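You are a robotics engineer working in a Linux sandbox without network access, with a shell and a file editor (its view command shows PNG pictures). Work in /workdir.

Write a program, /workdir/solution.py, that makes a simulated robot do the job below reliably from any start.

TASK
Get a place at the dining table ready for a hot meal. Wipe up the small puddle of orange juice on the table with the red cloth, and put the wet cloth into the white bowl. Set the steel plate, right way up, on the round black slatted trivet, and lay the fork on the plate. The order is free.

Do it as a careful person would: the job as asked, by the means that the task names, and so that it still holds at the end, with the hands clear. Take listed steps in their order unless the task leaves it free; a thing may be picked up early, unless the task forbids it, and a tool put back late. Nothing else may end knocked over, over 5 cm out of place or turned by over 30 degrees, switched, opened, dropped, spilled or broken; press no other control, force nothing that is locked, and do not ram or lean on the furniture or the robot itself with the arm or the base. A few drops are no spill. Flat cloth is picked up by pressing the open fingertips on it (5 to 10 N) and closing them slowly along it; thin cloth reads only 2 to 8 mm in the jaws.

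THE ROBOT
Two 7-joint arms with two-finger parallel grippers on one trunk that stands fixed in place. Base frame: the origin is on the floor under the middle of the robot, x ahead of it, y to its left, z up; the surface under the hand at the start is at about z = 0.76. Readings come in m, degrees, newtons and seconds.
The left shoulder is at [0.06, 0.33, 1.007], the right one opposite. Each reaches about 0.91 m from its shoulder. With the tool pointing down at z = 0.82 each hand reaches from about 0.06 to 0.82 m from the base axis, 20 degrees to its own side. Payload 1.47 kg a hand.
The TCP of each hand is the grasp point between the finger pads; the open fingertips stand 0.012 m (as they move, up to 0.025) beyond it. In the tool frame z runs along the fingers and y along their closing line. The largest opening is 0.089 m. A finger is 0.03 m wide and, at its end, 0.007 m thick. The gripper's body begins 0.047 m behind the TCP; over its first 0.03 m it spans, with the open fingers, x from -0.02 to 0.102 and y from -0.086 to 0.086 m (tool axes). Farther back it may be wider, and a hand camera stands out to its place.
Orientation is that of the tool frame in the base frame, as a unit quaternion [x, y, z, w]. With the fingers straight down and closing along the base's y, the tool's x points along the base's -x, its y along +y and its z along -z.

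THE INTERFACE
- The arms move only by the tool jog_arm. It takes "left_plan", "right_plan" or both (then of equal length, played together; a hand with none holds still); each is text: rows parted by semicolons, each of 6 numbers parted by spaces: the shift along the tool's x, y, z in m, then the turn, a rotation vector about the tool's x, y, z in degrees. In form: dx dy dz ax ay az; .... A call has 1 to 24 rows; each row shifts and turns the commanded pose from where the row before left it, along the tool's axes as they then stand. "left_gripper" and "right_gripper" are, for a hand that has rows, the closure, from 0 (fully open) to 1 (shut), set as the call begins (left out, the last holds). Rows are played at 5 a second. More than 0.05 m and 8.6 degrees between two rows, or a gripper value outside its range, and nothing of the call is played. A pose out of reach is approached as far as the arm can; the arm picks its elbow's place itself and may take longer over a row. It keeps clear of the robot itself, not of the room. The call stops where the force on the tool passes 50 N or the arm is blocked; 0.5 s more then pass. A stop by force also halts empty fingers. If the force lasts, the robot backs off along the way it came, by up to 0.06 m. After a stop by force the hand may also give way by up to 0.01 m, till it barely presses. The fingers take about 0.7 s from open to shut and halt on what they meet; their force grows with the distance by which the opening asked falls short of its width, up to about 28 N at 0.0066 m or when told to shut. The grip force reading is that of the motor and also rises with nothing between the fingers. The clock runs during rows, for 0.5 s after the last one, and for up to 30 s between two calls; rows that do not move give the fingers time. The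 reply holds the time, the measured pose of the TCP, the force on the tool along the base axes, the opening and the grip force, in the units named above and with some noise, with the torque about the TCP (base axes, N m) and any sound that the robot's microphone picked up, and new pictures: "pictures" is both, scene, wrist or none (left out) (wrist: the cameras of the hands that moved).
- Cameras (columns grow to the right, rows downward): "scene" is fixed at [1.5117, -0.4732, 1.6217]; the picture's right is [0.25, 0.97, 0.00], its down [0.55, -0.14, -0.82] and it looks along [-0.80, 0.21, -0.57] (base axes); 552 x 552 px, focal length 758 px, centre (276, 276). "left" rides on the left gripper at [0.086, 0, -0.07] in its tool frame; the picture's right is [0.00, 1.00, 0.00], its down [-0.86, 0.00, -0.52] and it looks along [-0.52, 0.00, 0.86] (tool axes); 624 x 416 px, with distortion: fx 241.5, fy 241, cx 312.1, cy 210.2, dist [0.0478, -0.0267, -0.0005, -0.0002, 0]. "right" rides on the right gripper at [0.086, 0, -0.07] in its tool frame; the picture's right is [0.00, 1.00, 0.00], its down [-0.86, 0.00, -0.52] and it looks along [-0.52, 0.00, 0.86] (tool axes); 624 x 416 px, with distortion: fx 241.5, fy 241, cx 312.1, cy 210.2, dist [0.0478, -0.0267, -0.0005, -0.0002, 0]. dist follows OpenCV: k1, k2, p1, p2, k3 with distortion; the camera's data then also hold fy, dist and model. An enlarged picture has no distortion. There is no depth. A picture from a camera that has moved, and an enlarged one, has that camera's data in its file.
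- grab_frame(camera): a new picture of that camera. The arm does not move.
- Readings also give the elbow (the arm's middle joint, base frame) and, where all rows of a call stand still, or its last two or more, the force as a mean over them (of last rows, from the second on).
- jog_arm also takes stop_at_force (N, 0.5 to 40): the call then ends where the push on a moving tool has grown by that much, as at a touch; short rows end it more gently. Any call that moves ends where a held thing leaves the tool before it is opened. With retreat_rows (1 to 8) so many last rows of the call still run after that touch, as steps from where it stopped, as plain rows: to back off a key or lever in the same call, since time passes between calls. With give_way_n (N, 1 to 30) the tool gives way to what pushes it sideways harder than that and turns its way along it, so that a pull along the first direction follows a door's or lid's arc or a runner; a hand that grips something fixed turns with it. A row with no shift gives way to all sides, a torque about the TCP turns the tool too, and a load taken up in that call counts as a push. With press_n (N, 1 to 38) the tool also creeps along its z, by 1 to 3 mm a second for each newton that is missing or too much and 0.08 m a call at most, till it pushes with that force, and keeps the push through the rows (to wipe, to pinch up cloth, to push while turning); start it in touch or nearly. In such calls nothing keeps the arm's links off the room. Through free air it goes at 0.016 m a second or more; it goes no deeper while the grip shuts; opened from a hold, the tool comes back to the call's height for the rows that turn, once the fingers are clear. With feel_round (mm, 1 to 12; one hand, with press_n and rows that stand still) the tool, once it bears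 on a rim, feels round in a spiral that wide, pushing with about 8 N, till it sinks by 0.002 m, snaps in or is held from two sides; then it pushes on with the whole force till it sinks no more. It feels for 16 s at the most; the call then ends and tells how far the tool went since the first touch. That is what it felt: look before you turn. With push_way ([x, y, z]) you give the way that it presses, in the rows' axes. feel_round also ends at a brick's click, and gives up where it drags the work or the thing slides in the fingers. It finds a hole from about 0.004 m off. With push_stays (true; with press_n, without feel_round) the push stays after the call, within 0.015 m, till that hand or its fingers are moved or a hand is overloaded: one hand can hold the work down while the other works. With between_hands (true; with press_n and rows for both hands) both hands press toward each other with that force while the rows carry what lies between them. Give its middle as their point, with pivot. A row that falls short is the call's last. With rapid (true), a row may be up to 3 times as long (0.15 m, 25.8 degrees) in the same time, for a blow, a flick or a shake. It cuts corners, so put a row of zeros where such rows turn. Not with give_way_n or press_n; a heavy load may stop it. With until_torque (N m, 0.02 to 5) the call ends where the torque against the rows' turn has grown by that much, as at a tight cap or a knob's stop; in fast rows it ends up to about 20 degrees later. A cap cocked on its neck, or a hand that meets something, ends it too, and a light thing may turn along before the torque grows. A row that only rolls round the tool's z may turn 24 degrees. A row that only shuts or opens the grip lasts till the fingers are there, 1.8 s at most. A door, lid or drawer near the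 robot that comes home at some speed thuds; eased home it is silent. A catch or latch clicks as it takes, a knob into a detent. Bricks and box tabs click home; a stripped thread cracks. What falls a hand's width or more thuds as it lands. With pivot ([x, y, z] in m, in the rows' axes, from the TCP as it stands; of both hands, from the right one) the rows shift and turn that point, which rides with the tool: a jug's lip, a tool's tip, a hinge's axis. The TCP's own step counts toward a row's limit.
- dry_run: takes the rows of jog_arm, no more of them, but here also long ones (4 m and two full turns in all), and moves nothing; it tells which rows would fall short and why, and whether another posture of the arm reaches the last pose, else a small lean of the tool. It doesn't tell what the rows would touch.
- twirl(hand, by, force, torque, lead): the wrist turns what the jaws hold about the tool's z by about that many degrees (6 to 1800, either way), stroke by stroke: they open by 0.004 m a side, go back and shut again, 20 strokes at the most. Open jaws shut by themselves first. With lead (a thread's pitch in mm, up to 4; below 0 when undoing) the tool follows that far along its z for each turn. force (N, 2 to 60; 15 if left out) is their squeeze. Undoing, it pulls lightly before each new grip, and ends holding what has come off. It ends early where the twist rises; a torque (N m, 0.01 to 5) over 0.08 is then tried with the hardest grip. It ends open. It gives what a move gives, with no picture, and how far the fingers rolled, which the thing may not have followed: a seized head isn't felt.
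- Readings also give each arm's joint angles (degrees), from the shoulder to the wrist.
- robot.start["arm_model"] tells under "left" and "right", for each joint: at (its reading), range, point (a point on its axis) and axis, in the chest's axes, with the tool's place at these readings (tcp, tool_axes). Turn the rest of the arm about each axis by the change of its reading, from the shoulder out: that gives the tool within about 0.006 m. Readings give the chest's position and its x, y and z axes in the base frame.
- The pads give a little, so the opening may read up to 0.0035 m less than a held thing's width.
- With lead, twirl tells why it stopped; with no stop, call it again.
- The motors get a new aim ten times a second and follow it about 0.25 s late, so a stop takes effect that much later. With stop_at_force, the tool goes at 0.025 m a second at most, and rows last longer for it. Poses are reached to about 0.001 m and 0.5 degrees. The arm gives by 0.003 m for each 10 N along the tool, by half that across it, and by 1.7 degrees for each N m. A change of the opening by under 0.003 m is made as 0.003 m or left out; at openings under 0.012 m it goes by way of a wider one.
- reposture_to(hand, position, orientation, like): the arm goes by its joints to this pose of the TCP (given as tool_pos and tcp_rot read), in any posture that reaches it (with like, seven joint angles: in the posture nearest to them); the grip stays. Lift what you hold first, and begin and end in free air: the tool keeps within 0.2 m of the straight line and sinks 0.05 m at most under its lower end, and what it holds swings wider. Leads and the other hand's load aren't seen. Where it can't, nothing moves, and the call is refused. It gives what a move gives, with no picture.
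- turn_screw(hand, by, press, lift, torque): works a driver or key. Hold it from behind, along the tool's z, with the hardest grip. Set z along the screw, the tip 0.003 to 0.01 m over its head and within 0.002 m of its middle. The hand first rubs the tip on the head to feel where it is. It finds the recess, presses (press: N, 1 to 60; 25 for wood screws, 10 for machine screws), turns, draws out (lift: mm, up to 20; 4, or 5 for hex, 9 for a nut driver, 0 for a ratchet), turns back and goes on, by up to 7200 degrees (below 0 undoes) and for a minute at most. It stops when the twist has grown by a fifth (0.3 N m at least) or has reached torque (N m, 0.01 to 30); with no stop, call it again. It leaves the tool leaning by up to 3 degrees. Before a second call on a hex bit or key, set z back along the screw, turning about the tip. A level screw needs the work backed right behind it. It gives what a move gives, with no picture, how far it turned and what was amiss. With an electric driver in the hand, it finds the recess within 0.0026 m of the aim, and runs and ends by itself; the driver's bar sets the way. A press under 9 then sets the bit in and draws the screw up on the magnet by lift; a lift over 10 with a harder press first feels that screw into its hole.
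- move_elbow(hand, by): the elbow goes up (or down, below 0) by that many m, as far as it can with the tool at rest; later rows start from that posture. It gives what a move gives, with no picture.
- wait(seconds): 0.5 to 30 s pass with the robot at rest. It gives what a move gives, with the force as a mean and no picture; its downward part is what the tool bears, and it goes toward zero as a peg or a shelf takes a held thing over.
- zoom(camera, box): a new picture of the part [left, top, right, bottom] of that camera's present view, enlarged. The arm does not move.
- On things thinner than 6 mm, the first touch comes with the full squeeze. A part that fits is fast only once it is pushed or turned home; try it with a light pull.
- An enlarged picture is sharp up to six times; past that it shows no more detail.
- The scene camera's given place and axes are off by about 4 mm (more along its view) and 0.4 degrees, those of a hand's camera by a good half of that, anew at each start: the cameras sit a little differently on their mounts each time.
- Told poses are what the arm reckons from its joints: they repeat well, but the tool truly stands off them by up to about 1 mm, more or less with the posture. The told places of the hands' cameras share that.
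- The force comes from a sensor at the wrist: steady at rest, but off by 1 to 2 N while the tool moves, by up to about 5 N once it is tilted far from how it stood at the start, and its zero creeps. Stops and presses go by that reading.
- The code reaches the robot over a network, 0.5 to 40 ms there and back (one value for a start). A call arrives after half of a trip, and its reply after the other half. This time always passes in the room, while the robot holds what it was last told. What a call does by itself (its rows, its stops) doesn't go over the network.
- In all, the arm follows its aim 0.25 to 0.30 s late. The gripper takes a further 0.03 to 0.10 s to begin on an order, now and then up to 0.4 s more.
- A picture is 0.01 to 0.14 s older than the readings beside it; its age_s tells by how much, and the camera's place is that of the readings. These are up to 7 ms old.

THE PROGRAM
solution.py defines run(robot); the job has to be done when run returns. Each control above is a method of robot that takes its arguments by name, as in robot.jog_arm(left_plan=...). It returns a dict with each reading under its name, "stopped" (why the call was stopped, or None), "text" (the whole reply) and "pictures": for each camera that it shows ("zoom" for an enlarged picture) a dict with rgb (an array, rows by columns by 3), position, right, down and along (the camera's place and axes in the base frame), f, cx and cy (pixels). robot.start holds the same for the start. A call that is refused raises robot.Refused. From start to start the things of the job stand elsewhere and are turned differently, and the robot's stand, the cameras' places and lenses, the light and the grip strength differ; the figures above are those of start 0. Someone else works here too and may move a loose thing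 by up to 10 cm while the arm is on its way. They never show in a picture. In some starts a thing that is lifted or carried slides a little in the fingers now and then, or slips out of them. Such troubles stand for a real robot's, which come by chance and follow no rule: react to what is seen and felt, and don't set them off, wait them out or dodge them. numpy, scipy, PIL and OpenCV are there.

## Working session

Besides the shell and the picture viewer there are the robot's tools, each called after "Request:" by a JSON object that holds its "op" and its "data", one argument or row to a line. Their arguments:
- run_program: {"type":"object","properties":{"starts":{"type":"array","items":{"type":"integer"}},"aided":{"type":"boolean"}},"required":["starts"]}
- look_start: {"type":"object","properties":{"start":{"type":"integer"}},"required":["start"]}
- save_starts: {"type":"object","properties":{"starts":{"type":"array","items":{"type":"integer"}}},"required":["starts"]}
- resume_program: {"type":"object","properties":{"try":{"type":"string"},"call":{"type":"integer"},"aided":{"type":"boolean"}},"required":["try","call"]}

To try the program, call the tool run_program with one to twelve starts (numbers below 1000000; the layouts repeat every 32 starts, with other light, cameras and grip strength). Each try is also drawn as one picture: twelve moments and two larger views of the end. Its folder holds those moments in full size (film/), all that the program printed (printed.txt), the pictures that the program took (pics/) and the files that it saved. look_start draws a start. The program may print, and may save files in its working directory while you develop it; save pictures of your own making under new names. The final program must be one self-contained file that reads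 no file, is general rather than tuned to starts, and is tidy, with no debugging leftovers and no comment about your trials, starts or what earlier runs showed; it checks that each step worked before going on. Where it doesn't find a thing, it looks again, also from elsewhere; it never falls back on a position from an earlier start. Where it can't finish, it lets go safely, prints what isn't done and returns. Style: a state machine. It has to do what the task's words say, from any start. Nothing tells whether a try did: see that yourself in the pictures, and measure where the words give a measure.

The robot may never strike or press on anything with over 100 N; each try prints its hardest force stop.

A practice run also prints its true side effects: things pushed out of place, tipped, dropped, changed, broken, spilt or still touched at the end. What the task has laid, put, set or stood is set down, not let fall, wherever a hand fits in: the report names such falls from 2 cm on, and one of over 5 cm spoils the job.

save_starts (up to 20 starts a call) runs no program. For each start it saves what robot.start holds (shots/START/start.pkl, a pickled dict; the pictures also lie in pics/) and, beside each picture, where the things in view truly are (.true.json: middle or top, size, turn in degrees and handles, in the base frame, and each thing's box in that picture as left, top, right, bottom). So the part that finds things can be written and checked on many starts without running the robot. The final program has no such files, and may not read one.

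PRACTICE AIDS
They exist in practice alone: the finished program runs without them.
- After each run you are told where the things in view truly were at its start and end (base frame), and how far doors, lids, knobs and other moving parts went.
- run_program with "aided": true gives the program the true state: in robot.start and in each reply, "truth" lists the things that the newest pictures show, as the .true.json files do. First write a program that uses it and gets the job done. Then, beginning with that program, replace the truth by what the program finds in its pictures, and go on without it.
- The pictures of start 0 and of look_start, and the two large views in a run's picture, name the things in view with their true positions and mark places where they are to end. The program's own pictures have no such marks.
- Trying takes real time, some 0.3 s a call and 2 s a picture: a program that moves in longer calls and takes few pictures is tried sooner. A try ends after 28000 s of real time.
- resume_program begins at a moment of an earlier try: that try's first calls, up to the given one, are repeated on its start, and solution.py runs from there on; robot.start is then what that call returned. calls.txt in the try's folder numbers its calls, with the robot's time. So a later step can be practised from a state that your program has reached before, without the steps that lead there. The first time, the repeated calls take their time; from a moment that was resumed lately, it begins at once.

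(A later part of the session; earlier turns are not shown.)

```bash
cd /workdir && cat src/h_job.py
```

```text
# ---------------------------------------------------------------- the state machine

MOST_TRIES = 8

Goal = namedtuple("Goal", "complaint holds needs first_state")


class Job:
    """Each state is a method that returns the next one.

    survey -> take_plate -> set_plate -> survey
    survey -> take_fork -> lay_fork, or drag_fork if it is too far off -> survey
    survey -> take_cloth -> wipe -> stow_cloth -> survey
    survey -> finish; a step that fails leads through let_go back to survey.
    """

    def __init__(self, robot):
        self.rig = Rig(robot)
        self.scene = Scene(self.rig)
        self.tries = Counter()
        self.hand = None        # the hand at work
        self.hold = None        # how it holds its load, or None

    def run(self):
        state = self.survey
        while state is not None:
            print(f"{self.rig.readings['time']:6.1f} s  {state.__name__}")
            try:
                state = state()
            except StepFailed as failure:
                print(f"{'':10}{failure}")
                self.tries["failures"] += 1
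                state = self.let_go

    def goals(self):
        scene = self.scene
        level_plate = None if scene.plate_slope.any() else scene.plate
        return (Goal("the plate is not on the trivet", scene.plate_on_trivet,
                     (scene.plate, scene.trivet), self.take_plate),
                Goal("the fork is not on the plate", scene.fork_on_plate,
                     (level_plate, scene.fork), self.take_fork),
                Goal("the puddle is not wiped up", scene.table_dry,
                     (scene.cloth, scene.puddle), self.take_cloth),
                Goal("the cloth is not in the bowl", scene.cloth_in_bowl,
                     (scene.cloth, scene.bowl), self.take_cloth))

    def survey(self):
        if self.tries["failures"] > 4 * MOST_TRIES:
            return self.finish
        self.scene.survey()
        report(self)
        workable = [goal for goal in self.goals()
                    if not goal.holds and self.tries[goal.complaint] < MOST_TRIES
                    and all(thing is not None for thing in goal.needs)]
        if not workable:
            return self.finish
        # A goal that has used half of its tries waits for the others, which may make room.
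        goal = min(workable, key=lambda each: self.tries[each.complaint] >= MOST_TRIES / 2)
        self.tries[goal.complaint] += 1
        return goal.first_state

    def finish(self):
        with suppress(StepFailed):
            self.rig.park()
        undone = [goal.complaint for goal in self.goals() if not goal.holds]
        print("Not done: " + "; ".join(undone) + "." if undone else "The place is ready.")

    def let_go(self):
        """Set down whatever is held, and draw the hand back."""
        hand = self.hand
        if isinstance(self.hold, ForkHold):
            self.scene.fork_hint = at(hand.pose[0], TABLE)
        if hand is not None:
            with suppress(StepFailed):
                if self.hold is not None and hand.opening > EMPTY_GRIP:
                    hand.feel(self.way_down(), force=5)
            with suppress(StepFailed):
                hand.grip(max(hand.opening + 0.012, 0.02))
                hand.shift(-0.05 * hand.pose[1][:, 2], step=0.015)
        self.hand = self.hold = None
        return self.survey

    def way_down(self):
        """The pose that would rest the hand's load on the table right below it."""
        if isinstance(self.hold, RimHold):
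            centre = at(self.held_plate(), TABLE + PLATE.height)
            return rim_pose(centre, self.hold, PICK_SLOPE, RIM_GRIP)
        p, R = self.hand.pose
        return at(p, TABLE + (0.02 if isinstance(self.hold, ForkHold) else 0.10)), R

    def check_grip(self, name, widest):
        if not EMPTY_GRIP < self.hand.opening < widest:
            raise StepFailed(f"the {name} is not in the grip ({self.hand.opening:.4f} m)")

    # ------------------------------------------------------------ plate

    def take_plate(self):
        scene, hold = self.scene, plan_plate(self.scene)
        hand = self.hand = hold.hand
        planned = scene.plate
        debug("hold", hand.side, hold[1:])
        hand.travel(*plate_approach(scene, hold)[0], opening=RIM_OPENING)
        scene.find_plate(self.rig.look_all(), near=planned)
        debug("plate", scene.plate, scene.trivet)
        if scene.plate is None or gap(scene.plate, planned) > 0.025:
            raise StepFailed("the plate is no longer where it was")
        hover, beside, astride = plate_approach(scene, hold)
        if hand.feel(hover, beside, force=6):
            hand.give_up("has met something beside the plate")
        hand.feel(astride, force=6)
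        debug("astride", hand)
        p, R = hand.pose
        hand.go((p - 0.004 * UP, R), opening=0.014, step=0.002)
        hand.grip(0.0)
        debug("shut", hand)
        self.check_grip("plate", 0.022)
        self.hold = hold
        lifted = at(scene.plate, plate_carry_height(scene))
        hand.go(rim_pose(lifted, hold, CARRY_SLOPE, RIM_GRIP), step=0.008)
        debug("lifted", hand)
        self.check_grip("plate", 0.016)
        if scene.fork_on_plate:
            scene.fork_hint = scene.trivet
        return self.set_plate

    def held_plate(self):
        """Where the plate's centre should be, going by the pose of the hand."""
        return self.hand.pose[0] - rim_pose(np.zeros(3), self.hold, CARRY_SLOPE, RIM_GRIP)[0]

    def watch_plate(self):
        """Look at the held plate and the trivet: the plate's centre, its slip, and its droop."""
        scene, hold = self.scene, self.hold
        self.check_grip("plate", 0.016)
        centre, views = self.held_plate(), self.rig.look_all()
        seen, tilt, score = fit_held_plate(views, centre, heading(hold.azimuth))
        if score < 0.3:
            raise StepFailed("the plate does not sit in the grip as it should")
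        scene.find_trivet(views, seen, near=scene.trivet)
        debug("held", centre, seen, tilt, score, scene.trivet, self.hand)
        droop = (PLATE.radius + PLATE_FOOT) * np.sin(np.radians(tilt))
        return centre, at(seen - centre, 0.0), droop

    def set_plate(self):
        """Carry the plate over in short legs, looking before each, and set it down."""
        scene, hand = self.scene, self.hand
        for _ in range(6):
            centre, slip, droop = self.watch_plate()
            scene.plate = at(centre + slip, TABLE + PLATE.height)
            centre[2] = plate_carry_height(scene) + max(0.0, droop - 0.02)
            obstacles, start = scene.obstacles("plate", "trivet"), self.hold

            def delivery(hold, target=scene.trivet):
                offset = turn(UP, hold.azimuth - start.azimuth) @ slip
                return plate_delivery(centre, target - offset, hold)

            end = choose(plate_turns(start), lambda hold: risk(
                hand, delivery(hold), obstacles, RIM_GRIP, hand.joints)[0], "the trivet")
            distance = gap(scene.plate, scene.trivet)
            part = 1 - 0.2 / distance if distance > 0.26 else 1.0
            self.hold = start._replace(azimuth=start.azimuth + part * (end.azimuth - start.azimuth))
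            stop = scene.plate + part * (scene.trivet - scene.plate)
            hand.go(rim_pose(centre, start, CARRY_SLOPE, RIM_GRIP), delivery(self.hold, stop)[0],
                    step=0.02)
            if distance < 0.02:
                break
        self.check_grip("plate", 0.016)
        carried = hand.push_from_below
        hand.feel(moved(delivery(end)[1], -0.003 * UP), force=12)
        debug("down", delivery(end)[1][0], hand, carried)
        if hand.push_from_below < carried + 1.0:
            raise StepFailed("the plate has not met the trivet")
        p, R = hand.pose
        upper = R[:, 1] * np.sign(R[2, 1])
        hand.go((p + 0.003 * upper, R), opening=0.021, step=0.001)
        self.hold = None
        debug("open", hand)
        hand.shift(-0.045 * R[:, 2], step=0.01)
        return self.survey

    # ------------------------------------------------------------ fork

    def take_fork(self):
        scene = self.scene
        scene.inspect_fork()
        if scene.fork is None:
            raise StepFailed("the fork is no longer where it was")
        fork, (cost, plan) = scene.fork, plan_fork(scene)
        distance = min(gap(hand.model.shoulder, fork.centre) for hand in self.rig.hands.values())
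        debug("cost", cost, distance)
        if cost > AWKWARD and distance > FAR:
            return self.drag_fork
        if plan is None:
            raise StepFailed("there is no clear way to take the fork")
        hand, hold = plan
        self.hand = hand
        debug("fork", fork, hand.side, hold)
        grasp = fork_grasp(fork, hold)
        hand.travel(*moved(grasp, 0.07 * UP), opening=FORK_OPENING)
        seen, score = fit_fork(self.rig.look(hand.side), [fork.centre], fork.angle, scene.plate,
                               roll=fork.roll)
        debug("hover", seen, score)
        if score < 0.25 or gap(seen.centre, fork.centre) > 0.025:
            raise StepFailed("the fork is no longer where it was")
        if score > 0.45:
            fork, grasp = seen, fork_grasp(seen, hold)
        hand.go(moved(grasp, 0.025 * UP))
        hand.feel(moved(grasp, -0.005 * UP), force=3)
        debug("touch", grasp[0], hand)
        hand.grip(0.018)
        hand.feel(moved(grasp, -0.006 * UP), force=3, step=0.002)
        debug("touch", grasp[0], hand)
        hand.grip(0.0)
        debug("shut", hand)
        self.check_grip("fork", 0.018)
        self.hold = ForkHold(fork, hand.pose)
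        hand.go(*[carrying(self.hold.grasp, fork, f) for f in fork_lift(scene, fork)], step=0.02)
        debug("lifted", hand)
        self.check_grip("fork", 0.018)
        return self.lay_fork

    def drag_fork(self):
        """Press on a fork that is too far off to take, and draw it nearer."""
        hand, (over, press, drawn) = plan_drag(self.scene)
        self.hand = hand
        debug("drag", hand.side, press[0], press[1][:, 2])
        hand.travel(*over, opening=0.0)
        hand.go(moved(press, 0.03 * UP))
        if not hand.feel(moved(press, -0.005 * UP), force=3):
            raise StepFailed("the fingertips have not met the fork")
        debug("touch", press[0], hand)
        p, R = hand.pose
        bearing_down = [(p, R)] * 8
        hand.go(*bearing_down, (at(drawn[0], p[2]), R), step=0.008, press_n=6,
                push_way=(R.T @ -UP).tolist())
        debug("drawn", hand)
        self.scene.fork_hint = self.scene.fork.centre + drawn[0] - press[0]
        hand.shift(0.05 * UP, step=0.01)
        return self.survey

    def lay_fork(self):
        """Bring the fork over the plate, see that the plate is still there, and lay it down."""
        scene, hand, (fork, grasp) = self.scene, self.hand, self.hold

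        def delivery(by):
            return [carrying(grasp, fork, f) for f in fork_delivery(scene, fork, by)]

        for _ in range(3):
            obstacles, planned = scene.obstacles("fork", "plate", "trivet"), scene.plate
            over, laid = delivery(choose(fork_turns(), lambda by: risk(
                hand, delivery(by), obstacles, 0.02, hand.joints)[0], "the plate"))
            hand.go(over, step=0.025)
            self.check_grip("fork", 0.018)
            scene.find_plate(self.rig.look_all(), near=planned)
            debug("plate", planned, scene.plate)
            if scene.plate is None:
                raise StepFailed("the plate is no longer where it was")
            if gap(scene.plate, planned) < 0.012:
                break
        hand.feel(moved(laid, 0.015 * UP), moved(laid, -0.02 * UP), force=3)
        debug("laid", laid[0], hand)
        hand.grip(0.022)
        scene.fork_hint, self.hold = scene.plate, None
        hand.shift(0.05 * UP, step=0.015)
        return self.survey

    # ------------------------------------------------------------ cloth

    def take_cloth(self):
        scene = self.scene
        places = [scene.cloth.centre] + [p for p in (scene.bowl,) if p is not None]
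        hand = self.hand = min(self.rig.hands.values(),
                               key=lambda h: max(gap(h.model.shoulder, p) for p in places))
        view = self.rig.look_closely(at(scene.cloth.centre, TABLE), 0.36)
        found = view and find_cloth(view, Grid.around(scene.cloth.centre, 0.3, 0.003))
        debug("cloth", scene.cloth.centre, found and (found[0].centre, found[0].area, found[1]))
        if found and found[1] > 0.7:
            scene.cloth = found[0]
        grasp = plan_cloth(scene, hand)
        hand.travel(*moved(grasp, 0.1 * UP), opening=CLOTH_OPENING)
        hand.go(moved(grasp, 0.045 * UP))
        hand.feel(moved(grasp, -0.012 * UP), force=5)
        debug("touch", grasp[0], hand)
        if not scene.cloth_at_bowl and not scene.cloth_unmoved(self.rig.look_all()):
            raise StepFailed("the cloth is no longer where it was")
        hand.shift(0.003 * UP)
        for opening in (0.05, 0.03, 0.015, 0.0):
            hand.grip(opening, rows=1)
            debug("shut", hand)
        self.check_grip("cloth", 0.04)
        hang = 0.05 + np.linalg.norm(scene.cloth.points - grasp[0][:2], axis=1).max()
        self.hold = ClothHold(hang)
        p, R = hand.pose
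        hand.go((p + 0.1 * UP, R), (p + hang * UP - 0.05 * hand.outward(p), R), step=0.025)
        debug("lifted", hang, hand)
        self.check_grip("cloth", 0.04)
        return self.stow_cloth if scene.table_dry or scene.puddle is None else self.wipe

    def wipe(self):
        scene, hand, hang = self.scene, self.hand, self.hold.hang
        for _ in range(4):
            above, first, *strokes = plan_wipe(scene, hand, hang)
            hand.go(above, moved(first, 0.05 * UP))
            self.check_grip("cloth", 0.04)
            hand.feel(moved(first, -0.005 * UP), force=3)
            debug("touch", first[0], hand)
            height = hand.pose[0][2]
            hand.go(*[(at(p, height), R) for p, R in strokes], step=0.02, press_n=4,
                    push_way=(first[1].T @ -UP).tolist())
            debug("wiped", hand)
            hand.shift(hang * UP)
            self.check_grip("cloth", 0.04)
            if scene.bowl is not None:
                hand.go(plan_stow(scene, hand, hang)[0])
            scene.check_spill(self.rig.look_all())
            debug("dry", scene.table_dry, scene.puddle.centre, scene.puddle.area)
            if scene.table_dry:
                break
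        return self.stow_cloth

    def stow_cloth(self):
        scene, hand, hang = self.scene, self.hand, self.hold.hang
        if scene.bowl is None:
            raise StepFailed("there is no bowl for the cloth")
        above, planned = plan_stow(scene, hand, hang)[0], scene.bowl
        for back in (0.0, 0.08):
            hand.go(moved(above, -back * hand.outward(planned)))
            scene.find_bowl(self.rig.look_all(), near=planned)
            debug("bowl", scene.bowl)
            if scene.bowl is not None:
                break
        else:
            raise StepFailed("the bowl is no longer where it was")
        above, down = plan_stow(scene, hand, hang)
        hand.go(above, moved(down, 0.04 * UP), step=0.02)
        self.check_grip("cloth", 0.04)
        hand.feel(down, force=3)
        debug("down", down[0], hand)
        hand.grip(0.05)
        self.hold = None
        hand.shift(0.12 * UP, step=0.02)
        return self.survey


def run(robot):
    Job(robot).run()
```

```bash
cd /workdir && cat src/a_head.py src/e_robot.py
```

```text
"""Get a place at the dining table ready for a hot meal.

The steel plate goes on the trivet and the fork on the plate; the puddle is wiped up with
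the red cloth, which then goes into the bowl.  A state machine runs these steps.  Each step
looks just before it acts and again afterwards, and is repeated if it has not worked.
Lengths are in metres, in the robot's base frame; angles are in degrees unless noted.
"""
import copy
from collections import Counter, namedtuple
from contextlib import suppress
from itertools import product

import cv2
import numpy as np
from scipy import ndimage, signal
from scipy.spatial.transform import Rotation as Rot

UP = np.array([0.0, 0.0, 1.0])
SIDES = ("right", "left")
TABLE = 0.76
WORK_AREA = ((0.15, -0.80), (1.15, 0.50))
FULL_OPENING = 0.0887
EMPTY_GRIP = 0.0015
TRAVEL_HEIGHT = TABLE + 0.30                # above the chair backs
# How far the upper arm may dip and swing outward; the left one has a chair back to clear.
SHOULDER_LIMITS = {"right": (85, 175), "left": (54, 38)}
ARM_MARGIN = 0.06                           # the robot lets its arms come no nearer each other

# "contrast" is the step in brightness at the rim; the trivet's tells it from a shadow.
Round = namedtuple("Round", "name radius height contrast")
PLATE = Round("plate", 0.115, 0.026, 0.02)
TRIVET = Round("trivet", 0.090, 0.017, 0.075)
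BOWL = Round("bowl", 0.074, 0.067, 0.02)
PLATE_FOOT = 0.072
FORK_HALF = 0.0975


class StepFailed(Exception):
    """A step cannot go on from here; the state machine decides what comes next."""


# ---------------------------------------------------------------- geometry

def unit(v):
    v = np.asarray(v, float)
    return v / np.linalg.norm(v)


def at(xy, z):
    return np.array([xy[0], xy[1], z], float)


def heading(angle):
    """The level unit vector at this angle from the base's x."""
    return np.array([np.cos(np.radians(angle)), np.sin(np.radians(angle)), 0.0])


def bearing(v):
    return np.degrees(np.arctan2(v[1], v[0]))


def gap(a, b):
    """Distance between two points as seen from above."""
    return float(np.hypot(a[0] - b[0], a[1] - b[1]))


def turn(axis, angle):
    return Rot.from_rotvec(unit(axis) * np.radians(angle)).as_matrix()


def turned(pose, pivot, rotation):
    p, R = pose
    return pivot + rotation @ (p - pivot), rotation @ R


def moved(pose, by):
    return pose[0] + by, pose[1]


def tool_axes(along, camera_side):
    """The tool frame whose fingers point `along`, with the camera toward `camera_side`."""
    z = unit(along)
    x = unit(camera_side - z * (z @ camera_side))
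    return np.column_stack([x, np.cross(z, x), z])


def pose_gap(a, b):
    """How far two poses lie apart; a turn of 6 degrees counts as about a centimetre."""
    return np.linalg.norm(a[0] - b[0]) + 0.1 * Rot.from_matrix(a[1].T @ b[1]).magnitude()


def between(start, end, step, turn_step):
    """Evenly spaced poses that lead from one pose (left out) to another."""
    (p0, R0), (p1, R1) = start, end
    swing = Rot.from_matrix(R0.T @ R1).as_rotvec()
    n = int(np.ceil(max(np.linalg.norm(p1 - p0) / step,
                        np.degrees(np.linalg.norm(swing)) / turn_step, 1.0)))
    return [(p0 + (p1 - p0) * i / n, R0 @ Rot.from_rotvec(swing * i / n).as_matrix())
            for i in range(1, n + 1)]


# ---------------------------------------------------------------- the robot's shape

def tip_reach(opening):
    """How far the fingertips stand beyond the TCP; they swing on a 55 mm link."""
    return float(np.sqrt(0.055 ** 2 - (opening / 2 - 0.0089) ** 2)) - 0.030


def finger_balls(opening):
    """The fingers as balls (x, y, z, radius) in the tool frame."""
    y, tip = opening / 2, tip_reach(opening)
    return np.array([(x, s * (y + 0.005), tip - back, 0.009)
                     for s in (-1, 1) for x in (-0.008, 0.008)
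                     for back in (0.008, 0.020, 0.032, 0.044)])


def gripper_balls(opening):
    """Finger links and housing as balls in the tool frame."""
    y, tip = opening / 2, tip_reach(opening)
    links = [(x, s * (y + out), tip - back, r) for s in (-1, 1) for x in (-0.008, 0.008)
             for out, back, r in ((0.014, 0.046, 0.014), (0.022, 0.060, 0.015),
                                  (0.034, 0.074, 0.016))]
    return np.array(links + [(0, -0.025, -0.088, 0.043), (0, 0.025, -0.088, 0.043),
                             (-0.015, 0, -0.12, 0.05)])


CAMERA_BALLS = np.array([(0.090, 0, -0.076, 0.028), (0.06, 0, -0.11, 0.02)])
CAMERA_PLACE = np.array([0.086, 0.0, -0.07])


def placed(balls, p, R):
    return np.column_stack([p + balls[:, :3] @ R.T, balls[:, 3]])


class Kinematics:
    """One arm's joint model, in the base frame; joint angles are in radians."""

    def __init__(self, start, side):
        model = start["arm_model"][side]
        origin, chest = np.array(start["chest position"]), np.array(start["chest axes"])
        self.zero = np.radians(model["at"])
        self.low, self.high = np.radians(model["range"]).T
        self.points = origin + np.array(model["point"]) @ chest
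        self.axes = np.array([unit(a) for a in np.array(model["axis"]) @ chest])
        self.tcp = origin + np.array(model["tcp"]) @ chest
        self.tool = Rot.from_matrix((np.array(model["tool_axes"]) @ chest).T).as_matrix()
        self.shoulder = self.points[0]
        self.cross = np.array([np.cross(np.eye(3), a) for a in self.axes])

    def forward(self, q):
        """TCP position and axes, and each joint's point and axis."""
        d = (q - self.zero)[:, None, None]
        turns = np.eye(3) + np.sin(d) * self.cross + (1 - np.cos(d)) * (self.cross @ self.cross)
        R, t = np.eye(3), np.zeros(3)
        points, axes = np.empty((7, 3)), np.empty((7, 3))
        for i in range(7):
            points[i], axes[i] = R @ self.points[i] + t, R @ self.axes[i]
            R = R @ turns[i]
            t = points[i] - R @ self.points[i]
        return R @ self.tcp + t, R @ self.tool, points, axes

    def solve(self, p, R, q, steps=25):
        """The posture near q that reaches the pose, or None."""
        for _ in range(steps):
            p0, R0, points, axes = self.forward(q)
            error = np.r_[p - p0, 0.3 * Rot.from_matrix(R @ R0.T).as_rotvec()]
            size = np.linalg.norm(error)
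            if size < 5e-4:
                return q
            J = np.vstack([np.cross(axes, p0 - points).T, 0.3 * axes.T])
            step = J.T @ np.linalg.solve(J @ J.T + (1e-5 + 0.02 * size) * np.eye(6), error)
            q = q + step * min(1.0, 0.5 / np.abs(step).max())
        return None

    def margin(self, q):
        """Degrees left to the nearest joint limit, or to a stretched elbow."""
        return np.degrees(min((q - self.low).min(), (self.high - q).min(), q[3] - 0.5))

    def posture(self, p, R):
        """An elbow-up posture for the pose that is clear of the joint limits, or None."""
        wrist = p - 0.2 * R[:, 2] - self.shoulder
        reach = np.hypot(wrist[0], wrist[1])
        if np.linalg.norm(wrist) > 0.74:
            return None
        q = np.array([np.arctan2(wrist[1], wrist[0]) * self.axes[0][2], 2.2 * reach - 0.75,
                      0.0, 2.9 - 2.5 * reach, 0.0, 1.0, 0.0])
        _, R0, _, axes = self.forward(q)
        roll = Rot.from_matrix(R @ R0.T).as_quat(canonical=True)
        q[6] = 2 * np.arctan2(roll[:3] @ axes[6], roll[3])
        q = self.solve(p, R, q, steps=40)
        if q is None:
            return None
        q = (q + np.pi) % (2 * np.pi) - np.pi
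        return q if self.margin(q) > 10 else None

    def link_balls(self, q):
        """The arm from the wrist back to the shoulder as balls in the base frame."""
        _, R, points, _ = self.forward(q)
        chain = [points[6], points[6] - 0.097 * R[:, 2], points[5], points[3], self.shoulder]
        return np.array([(*(a + (b - a) * t), 0.058) for a, b in zip(chain, chain[1:])
                         for t in np.linspace(0, 1, 2 + int(np.linalg.norm(b - a) / 0.07))])

    def stand_balls(self):
        return np.array([(*(self.shoulder - UP * drop), 0.07) for drop in (0, 0.08, 0.16, 0.24)])

    def balls(self, q, opening, with_camera=True):
        p, R = self.forward(q)[:2]
        hand = [finger_balls(opening), gripper_balls(opening)] + [CAMERA_BALLS] * with_camera
        return np.vstack([placed(np.vstack(hand), p, R), self.link_balls(q), self.stand_balls()])

# ---------------------------------------------------------------- moving and looking

class Hand:
    """One arm with its gripper and camera."""

    def __init__(self, rig, side):
        self.rig, self.side = rig, side
        self.model = Kinematics(rig.robot.start, side)
        self.sign = np.sign(self.model.shoulder[1])
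        self.caution = 0.0      # narrows the shoulder's limits once the upper arm has met something
        self.dead_ends = []     # poses at which the arm could not go on
        inward = heading(-42 * self.sign)
        self.parked = (at((0.43, 0.38 * self.sign), TABLE + 0.43),
                       tool_axes(0.84 * inward - UP, inward))
        self.parked_balls = self.model.balls(self.model.posture(*self.parked), 0.015)
        self.parked_balls[:, 3] += ARM_MARGIN

    def reading(self, name):
        return self.rig.readings[f"{self.side}_{name}"]

    @property
    def pose(self):
        axes = Rot.from_quat(self.reading("tcp_rot")).as_matrix()
        return np.array(self.reading("tool_pos")), axes

    @property
    def joints(self):
        return np.radians(self.reading("joint angles"))

    @property
    def opening(self):
        return float(self.reading("gripper_width"))

    @property
    def push_from_below(self):
        return float(self.reading("ft_force")[2])

    def outward(self, point):
        """The level direction from this arm's shoulder to a point."""
        return unit(at(point[:2] - self.model.shoulder[:2], 0.0))

    def leaning(self, point, lean):
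        """Fingers down but leaning away from the shoulder, with the camera on the far side."""
        out, lean = self.outward(point), np.radians(lean)
        return tool_axes(out * np.sin(lean) - UP * np.cos(lean), out)

    def posture(self, p, R):
        q = self.model.posture(p, R)
        return q if q is not None and self.allows(q) else None

    def shoulder_room(self, q):
        """Degrees left before the upper arm, or the housing at its side, comes near a chair."""
        deepest, widest = SHOULDER_LIMITS[self.side]
        swing, lean = np.degrees([-self.sign * q[0], q[1]])
        dip = np.degrees(np.arctan2(np.sin(q[1]) * np.cos(q[0]), np.cos(q[1])))
        return min(deepest - dip - 0.3 * max(swing, 0),
                   widest - swing - 0.3 * max(lean, 0)) - self.caution

    def allows(self, q):
        return self.model.margin(q) > 6 and self.shoulder_room(q) > 0

    def follow(self, poses, q):
        """The postures in which the arm would pass through the poses from q, or None."""
        postures, last = [], self.model.forward(q)[:2]
        for pose in poses:
            for p, R in between(last, pose, 0.05, 15):
                q = self.model.solve(p, R, q)
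                if q is None or not self.allows(q):
                    return None
                postures.append(q)
            last = pose
        return postures

    def dead_ends_near(self, poses):
        return sum(any(pose_gap(pose, end) < 0.07 for pose in poses) for end in self.dead_ends)

    def give_up(self, why):
        """End the step; unless the load has merely slipped, later plans avoid this pose."""
        if "left the tool" not in why:
            self.dead_ends.append(self.pose)
        raise StepFailed(f"the {self.side} arm {why}")

    def jog(self, rows, opening=None, **options):
        """Play rows; returns why they were stopped, or None."""
        if opening is not None:
            options[f"{self.side}_gripper"] = float(np.clip(1 - opening / FULL_OPENING, 0, 1))
        for i in range(0, len(rows), 24):
            plan = "; ".join(" ".join(f"{v:.5f}" for v in row) for row in rows[i:i + 24])
            stopped = self.rig.call("jog_arm", **{f"{self.side}_plan": plan}, **options)["stopped"]
            if stopped and "upper arm" in stopped:
                self.caution += max(0.0, self.shoulder_room(self.joints) + 3)
            if stopped:
                return stopped
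        return None

    def rows(self, poses, step):
        rows, last = [], self.pose
        for pose in poses:
            for p, R in between(last, pose, step, min(8.0, 300 * step)):
                swing = Rot.from_matrix(last[1].T @ R).as_rotvec(degrees=True)
                rows.append(np.r_[last[1].T @ (p - last[0]), swing])
                last = p, R
        return rows

    def go(self, *poses, step=0.035, opening=None, **options):
        """Move through the poses in straight lines; the last one has to be reached."""
        stopped = self.jog(self.rows(poses, step), opening, **options)
        if stopped:
            self.give_up(f"was {stopped}")
        if pose_gap(self.pose, poses[-1]) > (0.04 if "press_n" in options else 0.015):
            self.give_up("fell short of its aim")

    def feel(self, *poses, force, step=0.005, opening=None):
        """Move slowly through the poses until the push reaches `force`; True if it did."""
        stopped = self.jog(self.rows(poses, step), opening, stop_at_force=force)
        if stopped and "as much as was asked" not in stopped:
            self.give_up(f"was {stopped}")
        return bool(stopped)

    def shift(self, by, **options):
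        p, R = self.pose
        self.go((p + by, R), **options)

    def grip(self, opening, rows=3):
        self.jog([np.zeros(6)] * rows, opening)

    def aloft(self, p, R):
        """A pose at travelling height from which the arm can go straight to the given one."""
        for back in np.arange(0.0, 0.25, 0.04):
            high = at(p - back * self.outward(p), max(p[2], TRAVEL_HEIGHT))
            q = self.posture(high, R)
            if q is not None and self.follow([(p, R)], q):
                return high, q
        return None, None

    def rise(self):
        p, R = self.pose
        if p[2] < TRAVEL_HEIGHT - 0.01:
            high, _ = self.aloft(p, R)
            high = at(p - 0.1 * self.outward(p), TRAVEL_HEIGHT) if high is None else high
            first = at(p + 0.1 * (high - p), max(p[2], TABLE + 0.13))
            self.jog(self.rows([(first, R), (high, R)], 0.035))

    def fly(self, p, R, opening):
        """Take the empty hand to a pose well above the table, from wherever it is."""
        here, axes = self.pose
        near = gap(here, p) < 0.15 and Rot.from_matrix(axes.T @ R).magnitude() < 0.7
        if not (near and here[2] > TABLE + 0.11 and self.follow([(p, R)], self.joints)):
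            high, q = self.aloft(p, R)
            if high is None:
                raise StepFailed(f"the {self.side} arm has no way to its aim")
            self.rise()
            reply = self.rig.call("reposture_to", hand=self.side, position=high.tolist(),
                                  orientation=Rot.from_matrix(R).as_quat().tolist(),
                                  like=np.degrees(q).tolist())
            if reply["stopped"]:
                self.give_up(f"was {reply['stopped']}")
        self.go((p, R), opening=opening)

    def park(self):
        """Wait high on the arm's own side, with the camera on the table."""
        if np.linalg.norm(self.pose[0] - self.parked[0]) > 0.01:
            self.fly(*self.parked, opening=0.015)

    def travel(self, p, R, opening=None):
        """Go to a pose over the table, once the other hand is out of the way."""
        self.rig.other(self).park()
        self.fly(p, R, opening)

    def viewpoint(self, target, distance):
        """A pose whose camera looks as steeply as it can at a point, clear of the fingers."""
        for lean in (14, 5, 24, -5, 34, -15, 44, 54):
            R = self.leaning(target, lean)
            p = target - distance * (R @ unit([-0.26, 0.0, 0.97])) - R @ CAMERA_PLACE
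            q = self.posture(p, R)
            if q is None or self.model.margin(q) <= 25 or self.dead_ends_near([(p, R)]):
                continue
            if self.aloft(p, R)[0] is not None:
                return p, R
        return None


class Rig:
    """The robot: its two hands, its cameras and its newest readings."""

    def __init__(self, robot):
        self.robot = robot
        self.readings = dict(robot.start)
        self.hands = {side: Hand(self, side) for side in SIDES}

    def call(self, name, **arguments):
        try:
            reply = getattr(self.robot, name)(**arguments)
        except self.robot.Refused as refusal:
            raise StepFailed(f"{name} was refused: {refusal}") from refusal
        self.readings.update(reply)
        return reply

    def other(self, hand):
        return self.hands[SIDES[1 - SIDES.index(hand.side)]]

    def park(self):
        for hand in self.hands.values():
            hand.park()

    def view(self, picture, camera):
        balls = [hand.model.balls(hand.joints, hand.opening, with_camera=side != camera)
                 for side, hand in self.hands.items()]
        return View(picture, camera, np.vstack(balls))

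    def look(self, camera):
        return self.view(self.call("grab_frame", camera=camera)["pictures"][camera], camera)

    def look_all(self):
        return [self.look(camera) for camera in (*SIDES, "scene")]

    def look_closely(self, point, distance):
        """A view from right above a point by the nearer hand that can take one, or None."""
        for hand in sorted(self.hands.values(), key=lambda h: gap(h.model.shoulder, point)):
            pose = hand.viewpoint(point, distance)
            if pose is not None:
                hand.travel(*pose)
                return self.look(hand.side)
        return None

    def zoom(self, wide, point, reach):
        """An enlarged picture of what lies within `reach` of a point of the wide view."""
        half = max(reach / wide.pixel_size(point), 45.0)
        size = np.array(wide.rgb.shape[1::-1])
        half = min(half, size.min() / 2 - 1)
        middle = np.clip(wide.project(point), half, size - half)
        box = [int(v) for v in (*(middle - half), *(middle + half))]
        reply = self.call("zoom", camera=wide.camera, box=box)
        return self.view(reply["pictures"]["zoom"], wide.camera)
```

```bash
cd /workdir && cat src/d_fork.py src/f_scene.py
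```

```text
# ---------------------------------------------------------------- finding the fork

# The point under its middle, where its tines point, how far they point upward, and how far
# it is rolled onto its side.
Fork = namedtuple("Fork", "centre angle pitch roll")


def find_sticks(view):
    """The centres of straight, narrow things on the bare table about as long as the fork."""
    fine, grid = Grid(*WORK_AREA, 0.0015), Grid(*WORK_AREA, 0.003)
    rgb, seen = view.from_above(fine, TABLE + 0.006)
    ground = cv2.medianBlur(np.clip(rgb * 180, 0, 255).astype(np.uint8), 37) / 180.0
    contrast = np.abs(rgb - ground).max(axis=-1) / (ground.mean(axis=-1) + 0.05)
    usable = seen & is_table(ground)
    odd = usable * np.clip((contrast - 0.04) / 0.10, 0, 1)
    odd, usable = (cv2.resize(m.astype(np.float32), grid.shape[::-1], interpolation=cv2.INTER_AREA)
                   for m in (odd, usable))
    clutter = np.maximum(odd, 0.5 * (1 - usable))
    x, y = (np.indices((91, 91)) - 45) * grid.cell
    score = np.zeros(grid.shape)
    for c, s, _ in map(heading, range(0, 180, 5)):
        along, across = np.abs(c * x + s * y), np.abs(c * y - s * x)
        body = (along < FORK_HALF) * np.clip((0.0065 - across) / 0.003, 0, 1)
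        halo = (along < 0.125) & (across < 0.030) & ((across > 0.018) | (along > 0.105))
        score = np.maximum(score, summed(odd, body / body.sum())
                           - summed(clutter, halo / halo.sum()))
    found = []
    while score.max() > 0.35 and len(found) < 3:
        found.append(at(grid.place(np.unravel_index(np.argmax(score), grid.shape)), TABLE))
        score[grid.distance(found[-1]) < 0.1] = 0
    return found


def fork_bend(along):
    """How far the fork's face stands above the level that it lies on."""
    return np.interp(along, (-FORK_HALF, 0.015, 0.045, 0.065, FORK_HALF),
                     (0.004, 0.009, 0.003, 0.006, 0.020))


def fork_rest(poses, plate):
    """The height and slope at which forks (x, y, angle) come to rest on the table and plate."""
    along = np.linspace(-FORK_HALF, FORK_HALF, 20)
    flat = np.full(len(poses), TABLE), np.zeros(len(poses))
    if plate is None:
        return flat
    middles = (poses[:, :2] - plate[:2]) @ (1, 1j)
    radii = np.abs(middles[:, None] + along * np.exp(1j * np.radians(poses[:, 2:])))
    dish = plate[2] - np.interp(radii, (PLATE_FOOT, 0.097), (0.023, 0.0))
    props = np.where(radii < PLATE.radius, dish, TABLE) - fork_bend(along) + 0.004
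    slopes = (props[:, 10:, None] - props[:, None, :10]) / (along[10:, None] - along[:10])
    heights = (props[:, None, :10] - slopes * along[:10]).reshape(len(poses), -1)
    bearing_pair = np.arange(len(poses)), heights.argmax(axis=1)
    propped = heights[bearing_pair], slopes.reshape(len(poses), -1)[bearing_pair]
    return np.where(radii.min(axis=1) < PLATE.radius - 0.015, propped, flat)


def fork_outlines(poses, plate, roll):
    """The outlines of resting forks (x, y, angle) that are rolled this far onto their side."""
    along = np.r_[np.linspace(FORK_HALF, 0.004 - FORK_HALF, 24), -FORK_HALF]
    width = np.interp(along, (-FORK_HALF, -0.092, -0.04, 0.012, 0.020, 0.040),
                      (0.002, 0.0055, 0.0045, 0.0025, 0.004, 0.011))
    along, across = np.r_[along, along[::-1]], np.r_[width, -width[::-1]]
    section = (across + 1j * (fork_bend(along) - 0.008)) * np.exp(1j * np.radians(roll))
    height, slope = fork_rest(poses, plate)
    side = (along + 1j * (0.008 + section.imag)) * np.exp(1j * np.arctan(slope))[:, None]
    top = (side.real + 1j * section.real) * np.exp(1j * np.radians(poses[:, 2:]))
    centres = np.column_stack([poses[:, :2], height])
    return centres[:, None] + np.dstack([top.real, top.imag, side.imag])


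def find_tines(view, near, reach):
    """The places near a point where evenly spaced tines show best, each with their direction."""
    grid = Grid.around(near, reach, 0.0005)
    rgb, seen = view.from_above(grid, near[2])
    level, middle, found = np.log(rgb.mean(axis=-1) + 0.1), (grid.shape[0] / 2,) * 2, []
    for angle in range(0, 180, 6):
        back = cv2.getRotationMatrix2D(middle, angle - 90, 1.0)
        flags = cv2.INTER_LINEAR | cv2.WARP_INVERSE_MAP
        image, usable = (cv2.warpAffine(m, back, grid.shape, flags=flags)
                         for m in (level, seen.astype(np.float32)))
        image = (cv2.GaussianBlur(image, (0, 0), 1.5, sigmaY=1.2)
                 - cv2.GaussianBlur(image, (0, 0), 1.5, sigmaY=5))
        image *= usable / np.sqrt(cv2.blur(image ** 2, (1, 14)) + 0.03 ** 2)
        clarity = np.zeros_like(image)
        for pitch in (13, 14, 15):
            before, after = np.roll(image, pitch, axis=0), np.roll(image, -pitch, axis=0)
            alike = np.minimum(cv2.blur(image * before, (1, 2 * pitch)),
                               cv2.blur(after * before, (1, 2 * pitch)))
            clarity = np.maximum(clarity, cv2.blur(alike, (40, 1)))
        _, best, _, pixel = cv2.minMaxLoc(clarity)
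        found.append((best, at(grid.place((back @ (*pixel, 1))[::-1]), near[2]), angle))
    peaks = []
    for clarity, place, angle in sorted(found, key=lambda peak: -peak[0]):
        if clarity > 0.4 and all(gap(place, other) > 0.03 for other, _ in peaks):
            peaks.append((place, angle))
    return peaks[:3]


def fit_fork(view, places, angle, plate, spread=(0.02, 0.02, 10), roll=0):
    """The fork that fits best within `spread` of these places and this angle, and its score."""
    trials = np.vstack([scattered(np.r_[p[:2], angle], np.array(spread), 3000) for p in places])
    pose, score = fit_outline(view, lambda poses: fork_outlines(poses, plate, roll),
                              trials, np.array([0.002, 0.002, 1.0]))
    (height,), (slope,) = fork_rest(pose[None], plate)
    seen = view.sees(fork_outlines(pose[None], plate, roll)).mean()
    return (Fork(at(pose, height), pose[2], np.degrees(np.arctan(slope)), roll),
            score * min(1.0, seen / 0.7))


def find_fork(view, near, reach, plate):
    """The fork within `reach` of a point in an enlarged view, told by its tines; or None."""
    by_plate = plate is not None and gap(near, plate) < PLATE.radius + FORK_HALF + reach
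    levels = TABLE + np.array((0.01, 0.035, 0.06) if by_plate else (0.01,))
    for place, angle in find_tines(view, at(near, levels.mean()), reach + FORK_HALF):
        ray = place - view.position
        tines = place + np.outer(levels - place[2], ray / ray[2])
        rough, _ = max((fit_fork(view, tines - 0.072 * heading(way), way, plate)
                        for way in (angle, angle + 180)), key=lambda fit: fit[1])
        fork, score = fit_fork(view, [rough.centre], rough.angle, plate)
        debug("fit", view.camera, fork.centre, fork.angle, fork.pitch, score, 1)
        if score > 0.38:
            return fork
    return None


def find_fork_on_side(view, near, plate):
    """A fork on its side, where its tines hide each other, right at a point; or None."""
    fork, score = max((fit_fork(view, [near] * 6, 0.0, plate, (0.03, 0.03, 180), roll)
                       for roll in (95, -95)), key=lambda fit: fit[1])
    debug("on side", view.camera, fork.centre, fork.angle, fork.pitch, score)
    return fork if score > 0.4 else None


# ---------------------------------------------------------------- what is known of the table

SEARCH_SPOTS = ((0.60, -0.15), (0.60, 0.12), (0.58, -0.45), (0.84, -0.20), (0.80, 0.10),
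                (0.38, -0.15))


class Obstacles:
    """Upright shapes on the table, each as its height and a map of distances to it."""

    def __init__(self, grid, shapes):
        self.grid = grid
        self.maps = [(height, ndimage.distance_transform_edt(~mask) * grid.cell)
                     for mask, height in shapes if mask.any()]

    def distances(self, points):
        cells = tuple(self.grid.cells(points).T)
        return [(height, distance[cells]) for height, distance in self.maps]

    def clearance(self, balls):
        return min(((np.hypot(beside, np.maximum(0, balls[:, 2] - TABLE - height))
                     - balls[:, 3]).min() for height, beside in self.distances(balls)), default=1.0)

    def tallest(self, start, end, radius):
        """The height of the tallest shape within `radius` of a straight way."""
        way = np.linspace(start[:2], end[:2], 20)
        return max((h for h, beside in self.distances(way) if beside.min() < radius), default=0.0)


class Scene:
    """Where the things are.  Round things are given by the centre of their rim."""

    def __init__(self, rig):
        self.rig = rig
        self.grid = Grid(*WORK_AREA, 0.005)
        self.plate = self.trivet = self.bowl = self.fork = self.cloth = self.puddle = None
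        self.plate_slope = np.zeros(2)
        self.fork_hint = self.spill = None
        self.table_dry = self.cloth_in_bowl = False
        self.top = self.clutter = None

    @property
    def plate_on_trivet(self):
        return (self.plate is not None and self.trivet is not None
                and gap(self.plate, self.trivet) < (0.035 if self.fork_on_plate else 0.02))

    @property
    def fork_on_plate(self):
        return (self.plate is not None and self.fork is not None
                and gap(self.fork.centre, self.plate) < 0.05)

    @property
    def cloth_at_bowl(self):
        return (self.bowl is not None and self.cloth is not None
                and gap(self.cloth.centre, self.bowl) < 0.15)

    def survey(self):
        """Find everything anew, looking from more places while something is missing."""
        self.rig.park()
        views = self.rig.look_all()
        self.check_spill(views)
        self.fork = None
        self.take_in(views, views)
        if self.fork is None and self.fork_hint is not None:
            self.inspect_fork()
        for spot in SEARCH_SPOTS:
            things = self.plate, self.trivet, self.bowl, self.fork, self.cloth, self.spill
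            if all(thing is not None for thing in things):
                break
            view = self.rig.look_closely(at(spot, TABLE), 0.35)
            if view is not None:
                views.append(view)
                self.take_in(views, [view])
        self.map_table(views)
        self.check_bowl()

    def take_in(self, views, fresh):
        """Update the places from the views; only the fresh ones can be enlarged."""
        self.find_plate(views)
        self.find_bowl(views)
        grid = Grid(*WORK_AREA, 0.003)
        cloths = filter(None, (find_cloth(view, grid) for view in views))
        self.cloth = max(cloths, key=lambda c: c[1] ** 2 * c[0].area, default=[None])[0]
        if self.spill is None:
            self.spill = self.puddle = find_puddle(views)
        if self.fork is None:
            self.spot_fork(fresh)

    def find_plate(self, views, near=None):
        """Find the plate and the trivet, which may lie partly or wholly under it."""
        found = [find_round(views, PLATE, lift, near=near) for lift in (0, TRIVET.height)]
        rough, score = max(found, key=lambda each: each[1])
        if score < 0.3:
            self.plate = None
            return
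        debug("rough plate", rough, score)
        if not self.find_trivet(views, rough) and near is None and self.trivet is not None:
            self.trivet = self.trivet if gap(self.trivet, rough) < 0.2 else None
        rough, self.plate_slope = settle_plate(views, rough, self.trivet)
        self.plate = fit_rim(views, rough, circle(PLATE.radius, self.plate_slope))

    def find_trivet(self, views, plate, near=None):
        views = [view.past(plate, PLATE.radius + 0.01) for view in views]
        rough, score = find_round(views, TRIVET, near=near)
        debug('rough trivet', rough, score)
        if score < 0.33:
            return False
        self.trivet = fit_rim(views, rough, circle(TRIVET.radius))
        return True

    def find_bowl(self, views, near=None):
        rounds = (self.plate, PLATE.radius), (self.trivet, TRIVET.radius)
        others = [(centre, radius) for centre, radius in rounds if centre is not None]
        rough, score = find_round(views, BOWL, others=others, near=near)
        debug("rough bowl", rough, score)
        self.bowl = fit_rim(views, rough, circle(BOWL.radius)) if score > 0.25 else None

    def spot_fork(self, views):
        """Enlarge the fork's last place, then whatever looks like cutlery, till tines show."""
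        def places():
            if self.fork_hint is not None:
                yield from ((view, self.fork_hint, 0.1) for view in views)
            for view in views:
                yield from ((view, stick, 0.025) for stick in find_sticks(view))

        self.fork = None
        for view, place, reach in places():
            if view.sees(place + circle(0.08)).mean() > 0.7:
                close = self.rig.zoom(view, place, 0.11 + reach)
                self.fork = find_fork(close, place, reach, self.plate)
                if self.fork is not None:
                    self.fork_hint = self.fork.centre
                    return

    def inspect_fork(self):
        """Look from close above at the fork's last place, where it may also lie on its side."""
        view = self.rig.look_closely(self.fork_hint, 0.27)
        if view is None:
            return
        self.spot_fork([view])
        for place in [] if self.fork else [*find_sticks(view), self.plate]:
            if place is not None and gap(place, self.fork_hint) < 0.12:
                self.fork = self.fork or find_fork_on_side(view, place, self.plate)

    def cloth_unmoved(self, views):
        """Whether the views still show red where the cloth lay."""
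        place = self.grid.shrink(self.grid.mask(self.cloth.points), 0.01)
        flat = [view.from_above(self.grid, TABLE + 0.012) for view in views]
        rgb, seen = map(np.array, zip(*flat))
        debug("still", share(is_red(rgb), seen & place), [round(share(is_red(r), s & place),2) for r,s in zip(rgb,seen)], (seen&place).sum(axis=(1,2)))
        return not (seen & place).any() or share(is_red(rgb), seen & place) > 0.7

    def check_spill(self, views):
        """Look for juice, enlarged, in those fresh views in which the puddle's place is bare."""
        if self.spill is None:
            return
        place = at(self.spill.centre, TABLE)
        grid = Grid.around(place, 0.15, 0.0015)
        spot, clear = grid.grow(grid.mask(self.spill.points), 0.01), []
        for view in views:
            rgb, seen = view.from_above(grid, TABLE)
            bare = share(seen & (rgb.mean(axis=-1) > 0.5) & ~is_red(rgb), spot)
            debug("bare", view.camera, bare)
            if bare > 0.9:
                clear.append(self.rig.zoom(view, place, 0.15))
        left = [patch for view in clear for patch in find_juice(view, grid, 0.00005)
                if gap(patch.centre, place) < 0.1]
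        if clear:
            self.table_dry = not left
            self.puddle = max(left, key=lambda patch: patch.area, default=self.puddle)

    def check_bowl(self):
        """If the cloth is at the bowl, look from above whether it is all inside."""
        self.cloth_in_bowl = False
        view = self.rig.look_closely(self.bowl, 0.28) if self.cloth_at_bowl else None
        if view is not None:
            grid = Grid.around(self.bowl, 0.2, 0.002)
            rgb, seen = view.from_above(grid, self.bowl[2])
            red = grid.grow(grid.shrink(is_red(rgb) & seen, 0.003), 0.003)
            self.cloth_in_bowl = share(grid.distance(self.bowl) < BOWL.radius + 0.012, red) > 0.9

    def shapes(self):
        """The known things by name: where each stands, and how tall it is."""
        grid, shapes = self.grid, {}
        for thing, centre in (PLATE, self.plate), (TRIVET, self.trivet), (BOWL, self.bowl):
            if centre is not None:
                shapes[thing.name] = grid.distance(centre) < thing.radius, centre[2] - TABLE
        if self.fork is not None:
            line = np.linspace(-0.09, 0.09, 40)[:, None] * heading(self.fork.angle)
            shapes["fork"] = grid.grow(grid.mask(self.fork.centre + line), 0.01), 0.022
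        if self.cloth is not None:
            shapes["cloth"] = grid.mask(self.cloth.points), 0.04
        return shapes

    def map_table(self, views):
        """Outline the table top, and mark what else stands on it."""
        grid = self.grid
        flat = [view.from_above(grid, TABLE) for view in views]
        bare = sum(seen & is_table(rgb) for rgb, seen in flat)
        looks = sum(seen for _, seen in flat)
        top = max(patches((bare > 0) & (2 * bare >= looks), grid, 0.0), key=np.sum)
        hull = cv2.convexHull(cv2.findNonZero(top.astype(np.uint8)))
        self.top = cv2.fillConvexPoly(np.zeros(grid.shape, np.uint8), hull, 1) > 0
        clutter = grid.shrink(self.top, 0.01) & (looks > 0) & (bare == 0)
        known = [mask for mask, _ in self.shapes().values()]
        for mask in known + ([] if self.spill is None else [grid.mask(self.spill.points)]):
            clutter &= ~grid.grow(mask, 0.03)
        self.clutter = grid.grow(grid.shrink(clutter, 0.005), 0.005)

    def obstacles(self, *left_out):
        """What a hand has to avoid; a chair is taken to stand at the edge by the trivet."""
        shapes = {**self.shapes(), "clutter": (self.clutter, 0.06)}
        if self.trivet is not None:
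            off_table = ~self.grid.grow(self.top, 0.02)
            shapes["chair"] = off_table & (self.grid.distance(self.trivet) < 0.27), 0.25
        return Obstacles(self.grid, [s for name, s in shapes.items() if name not in left_out])
```

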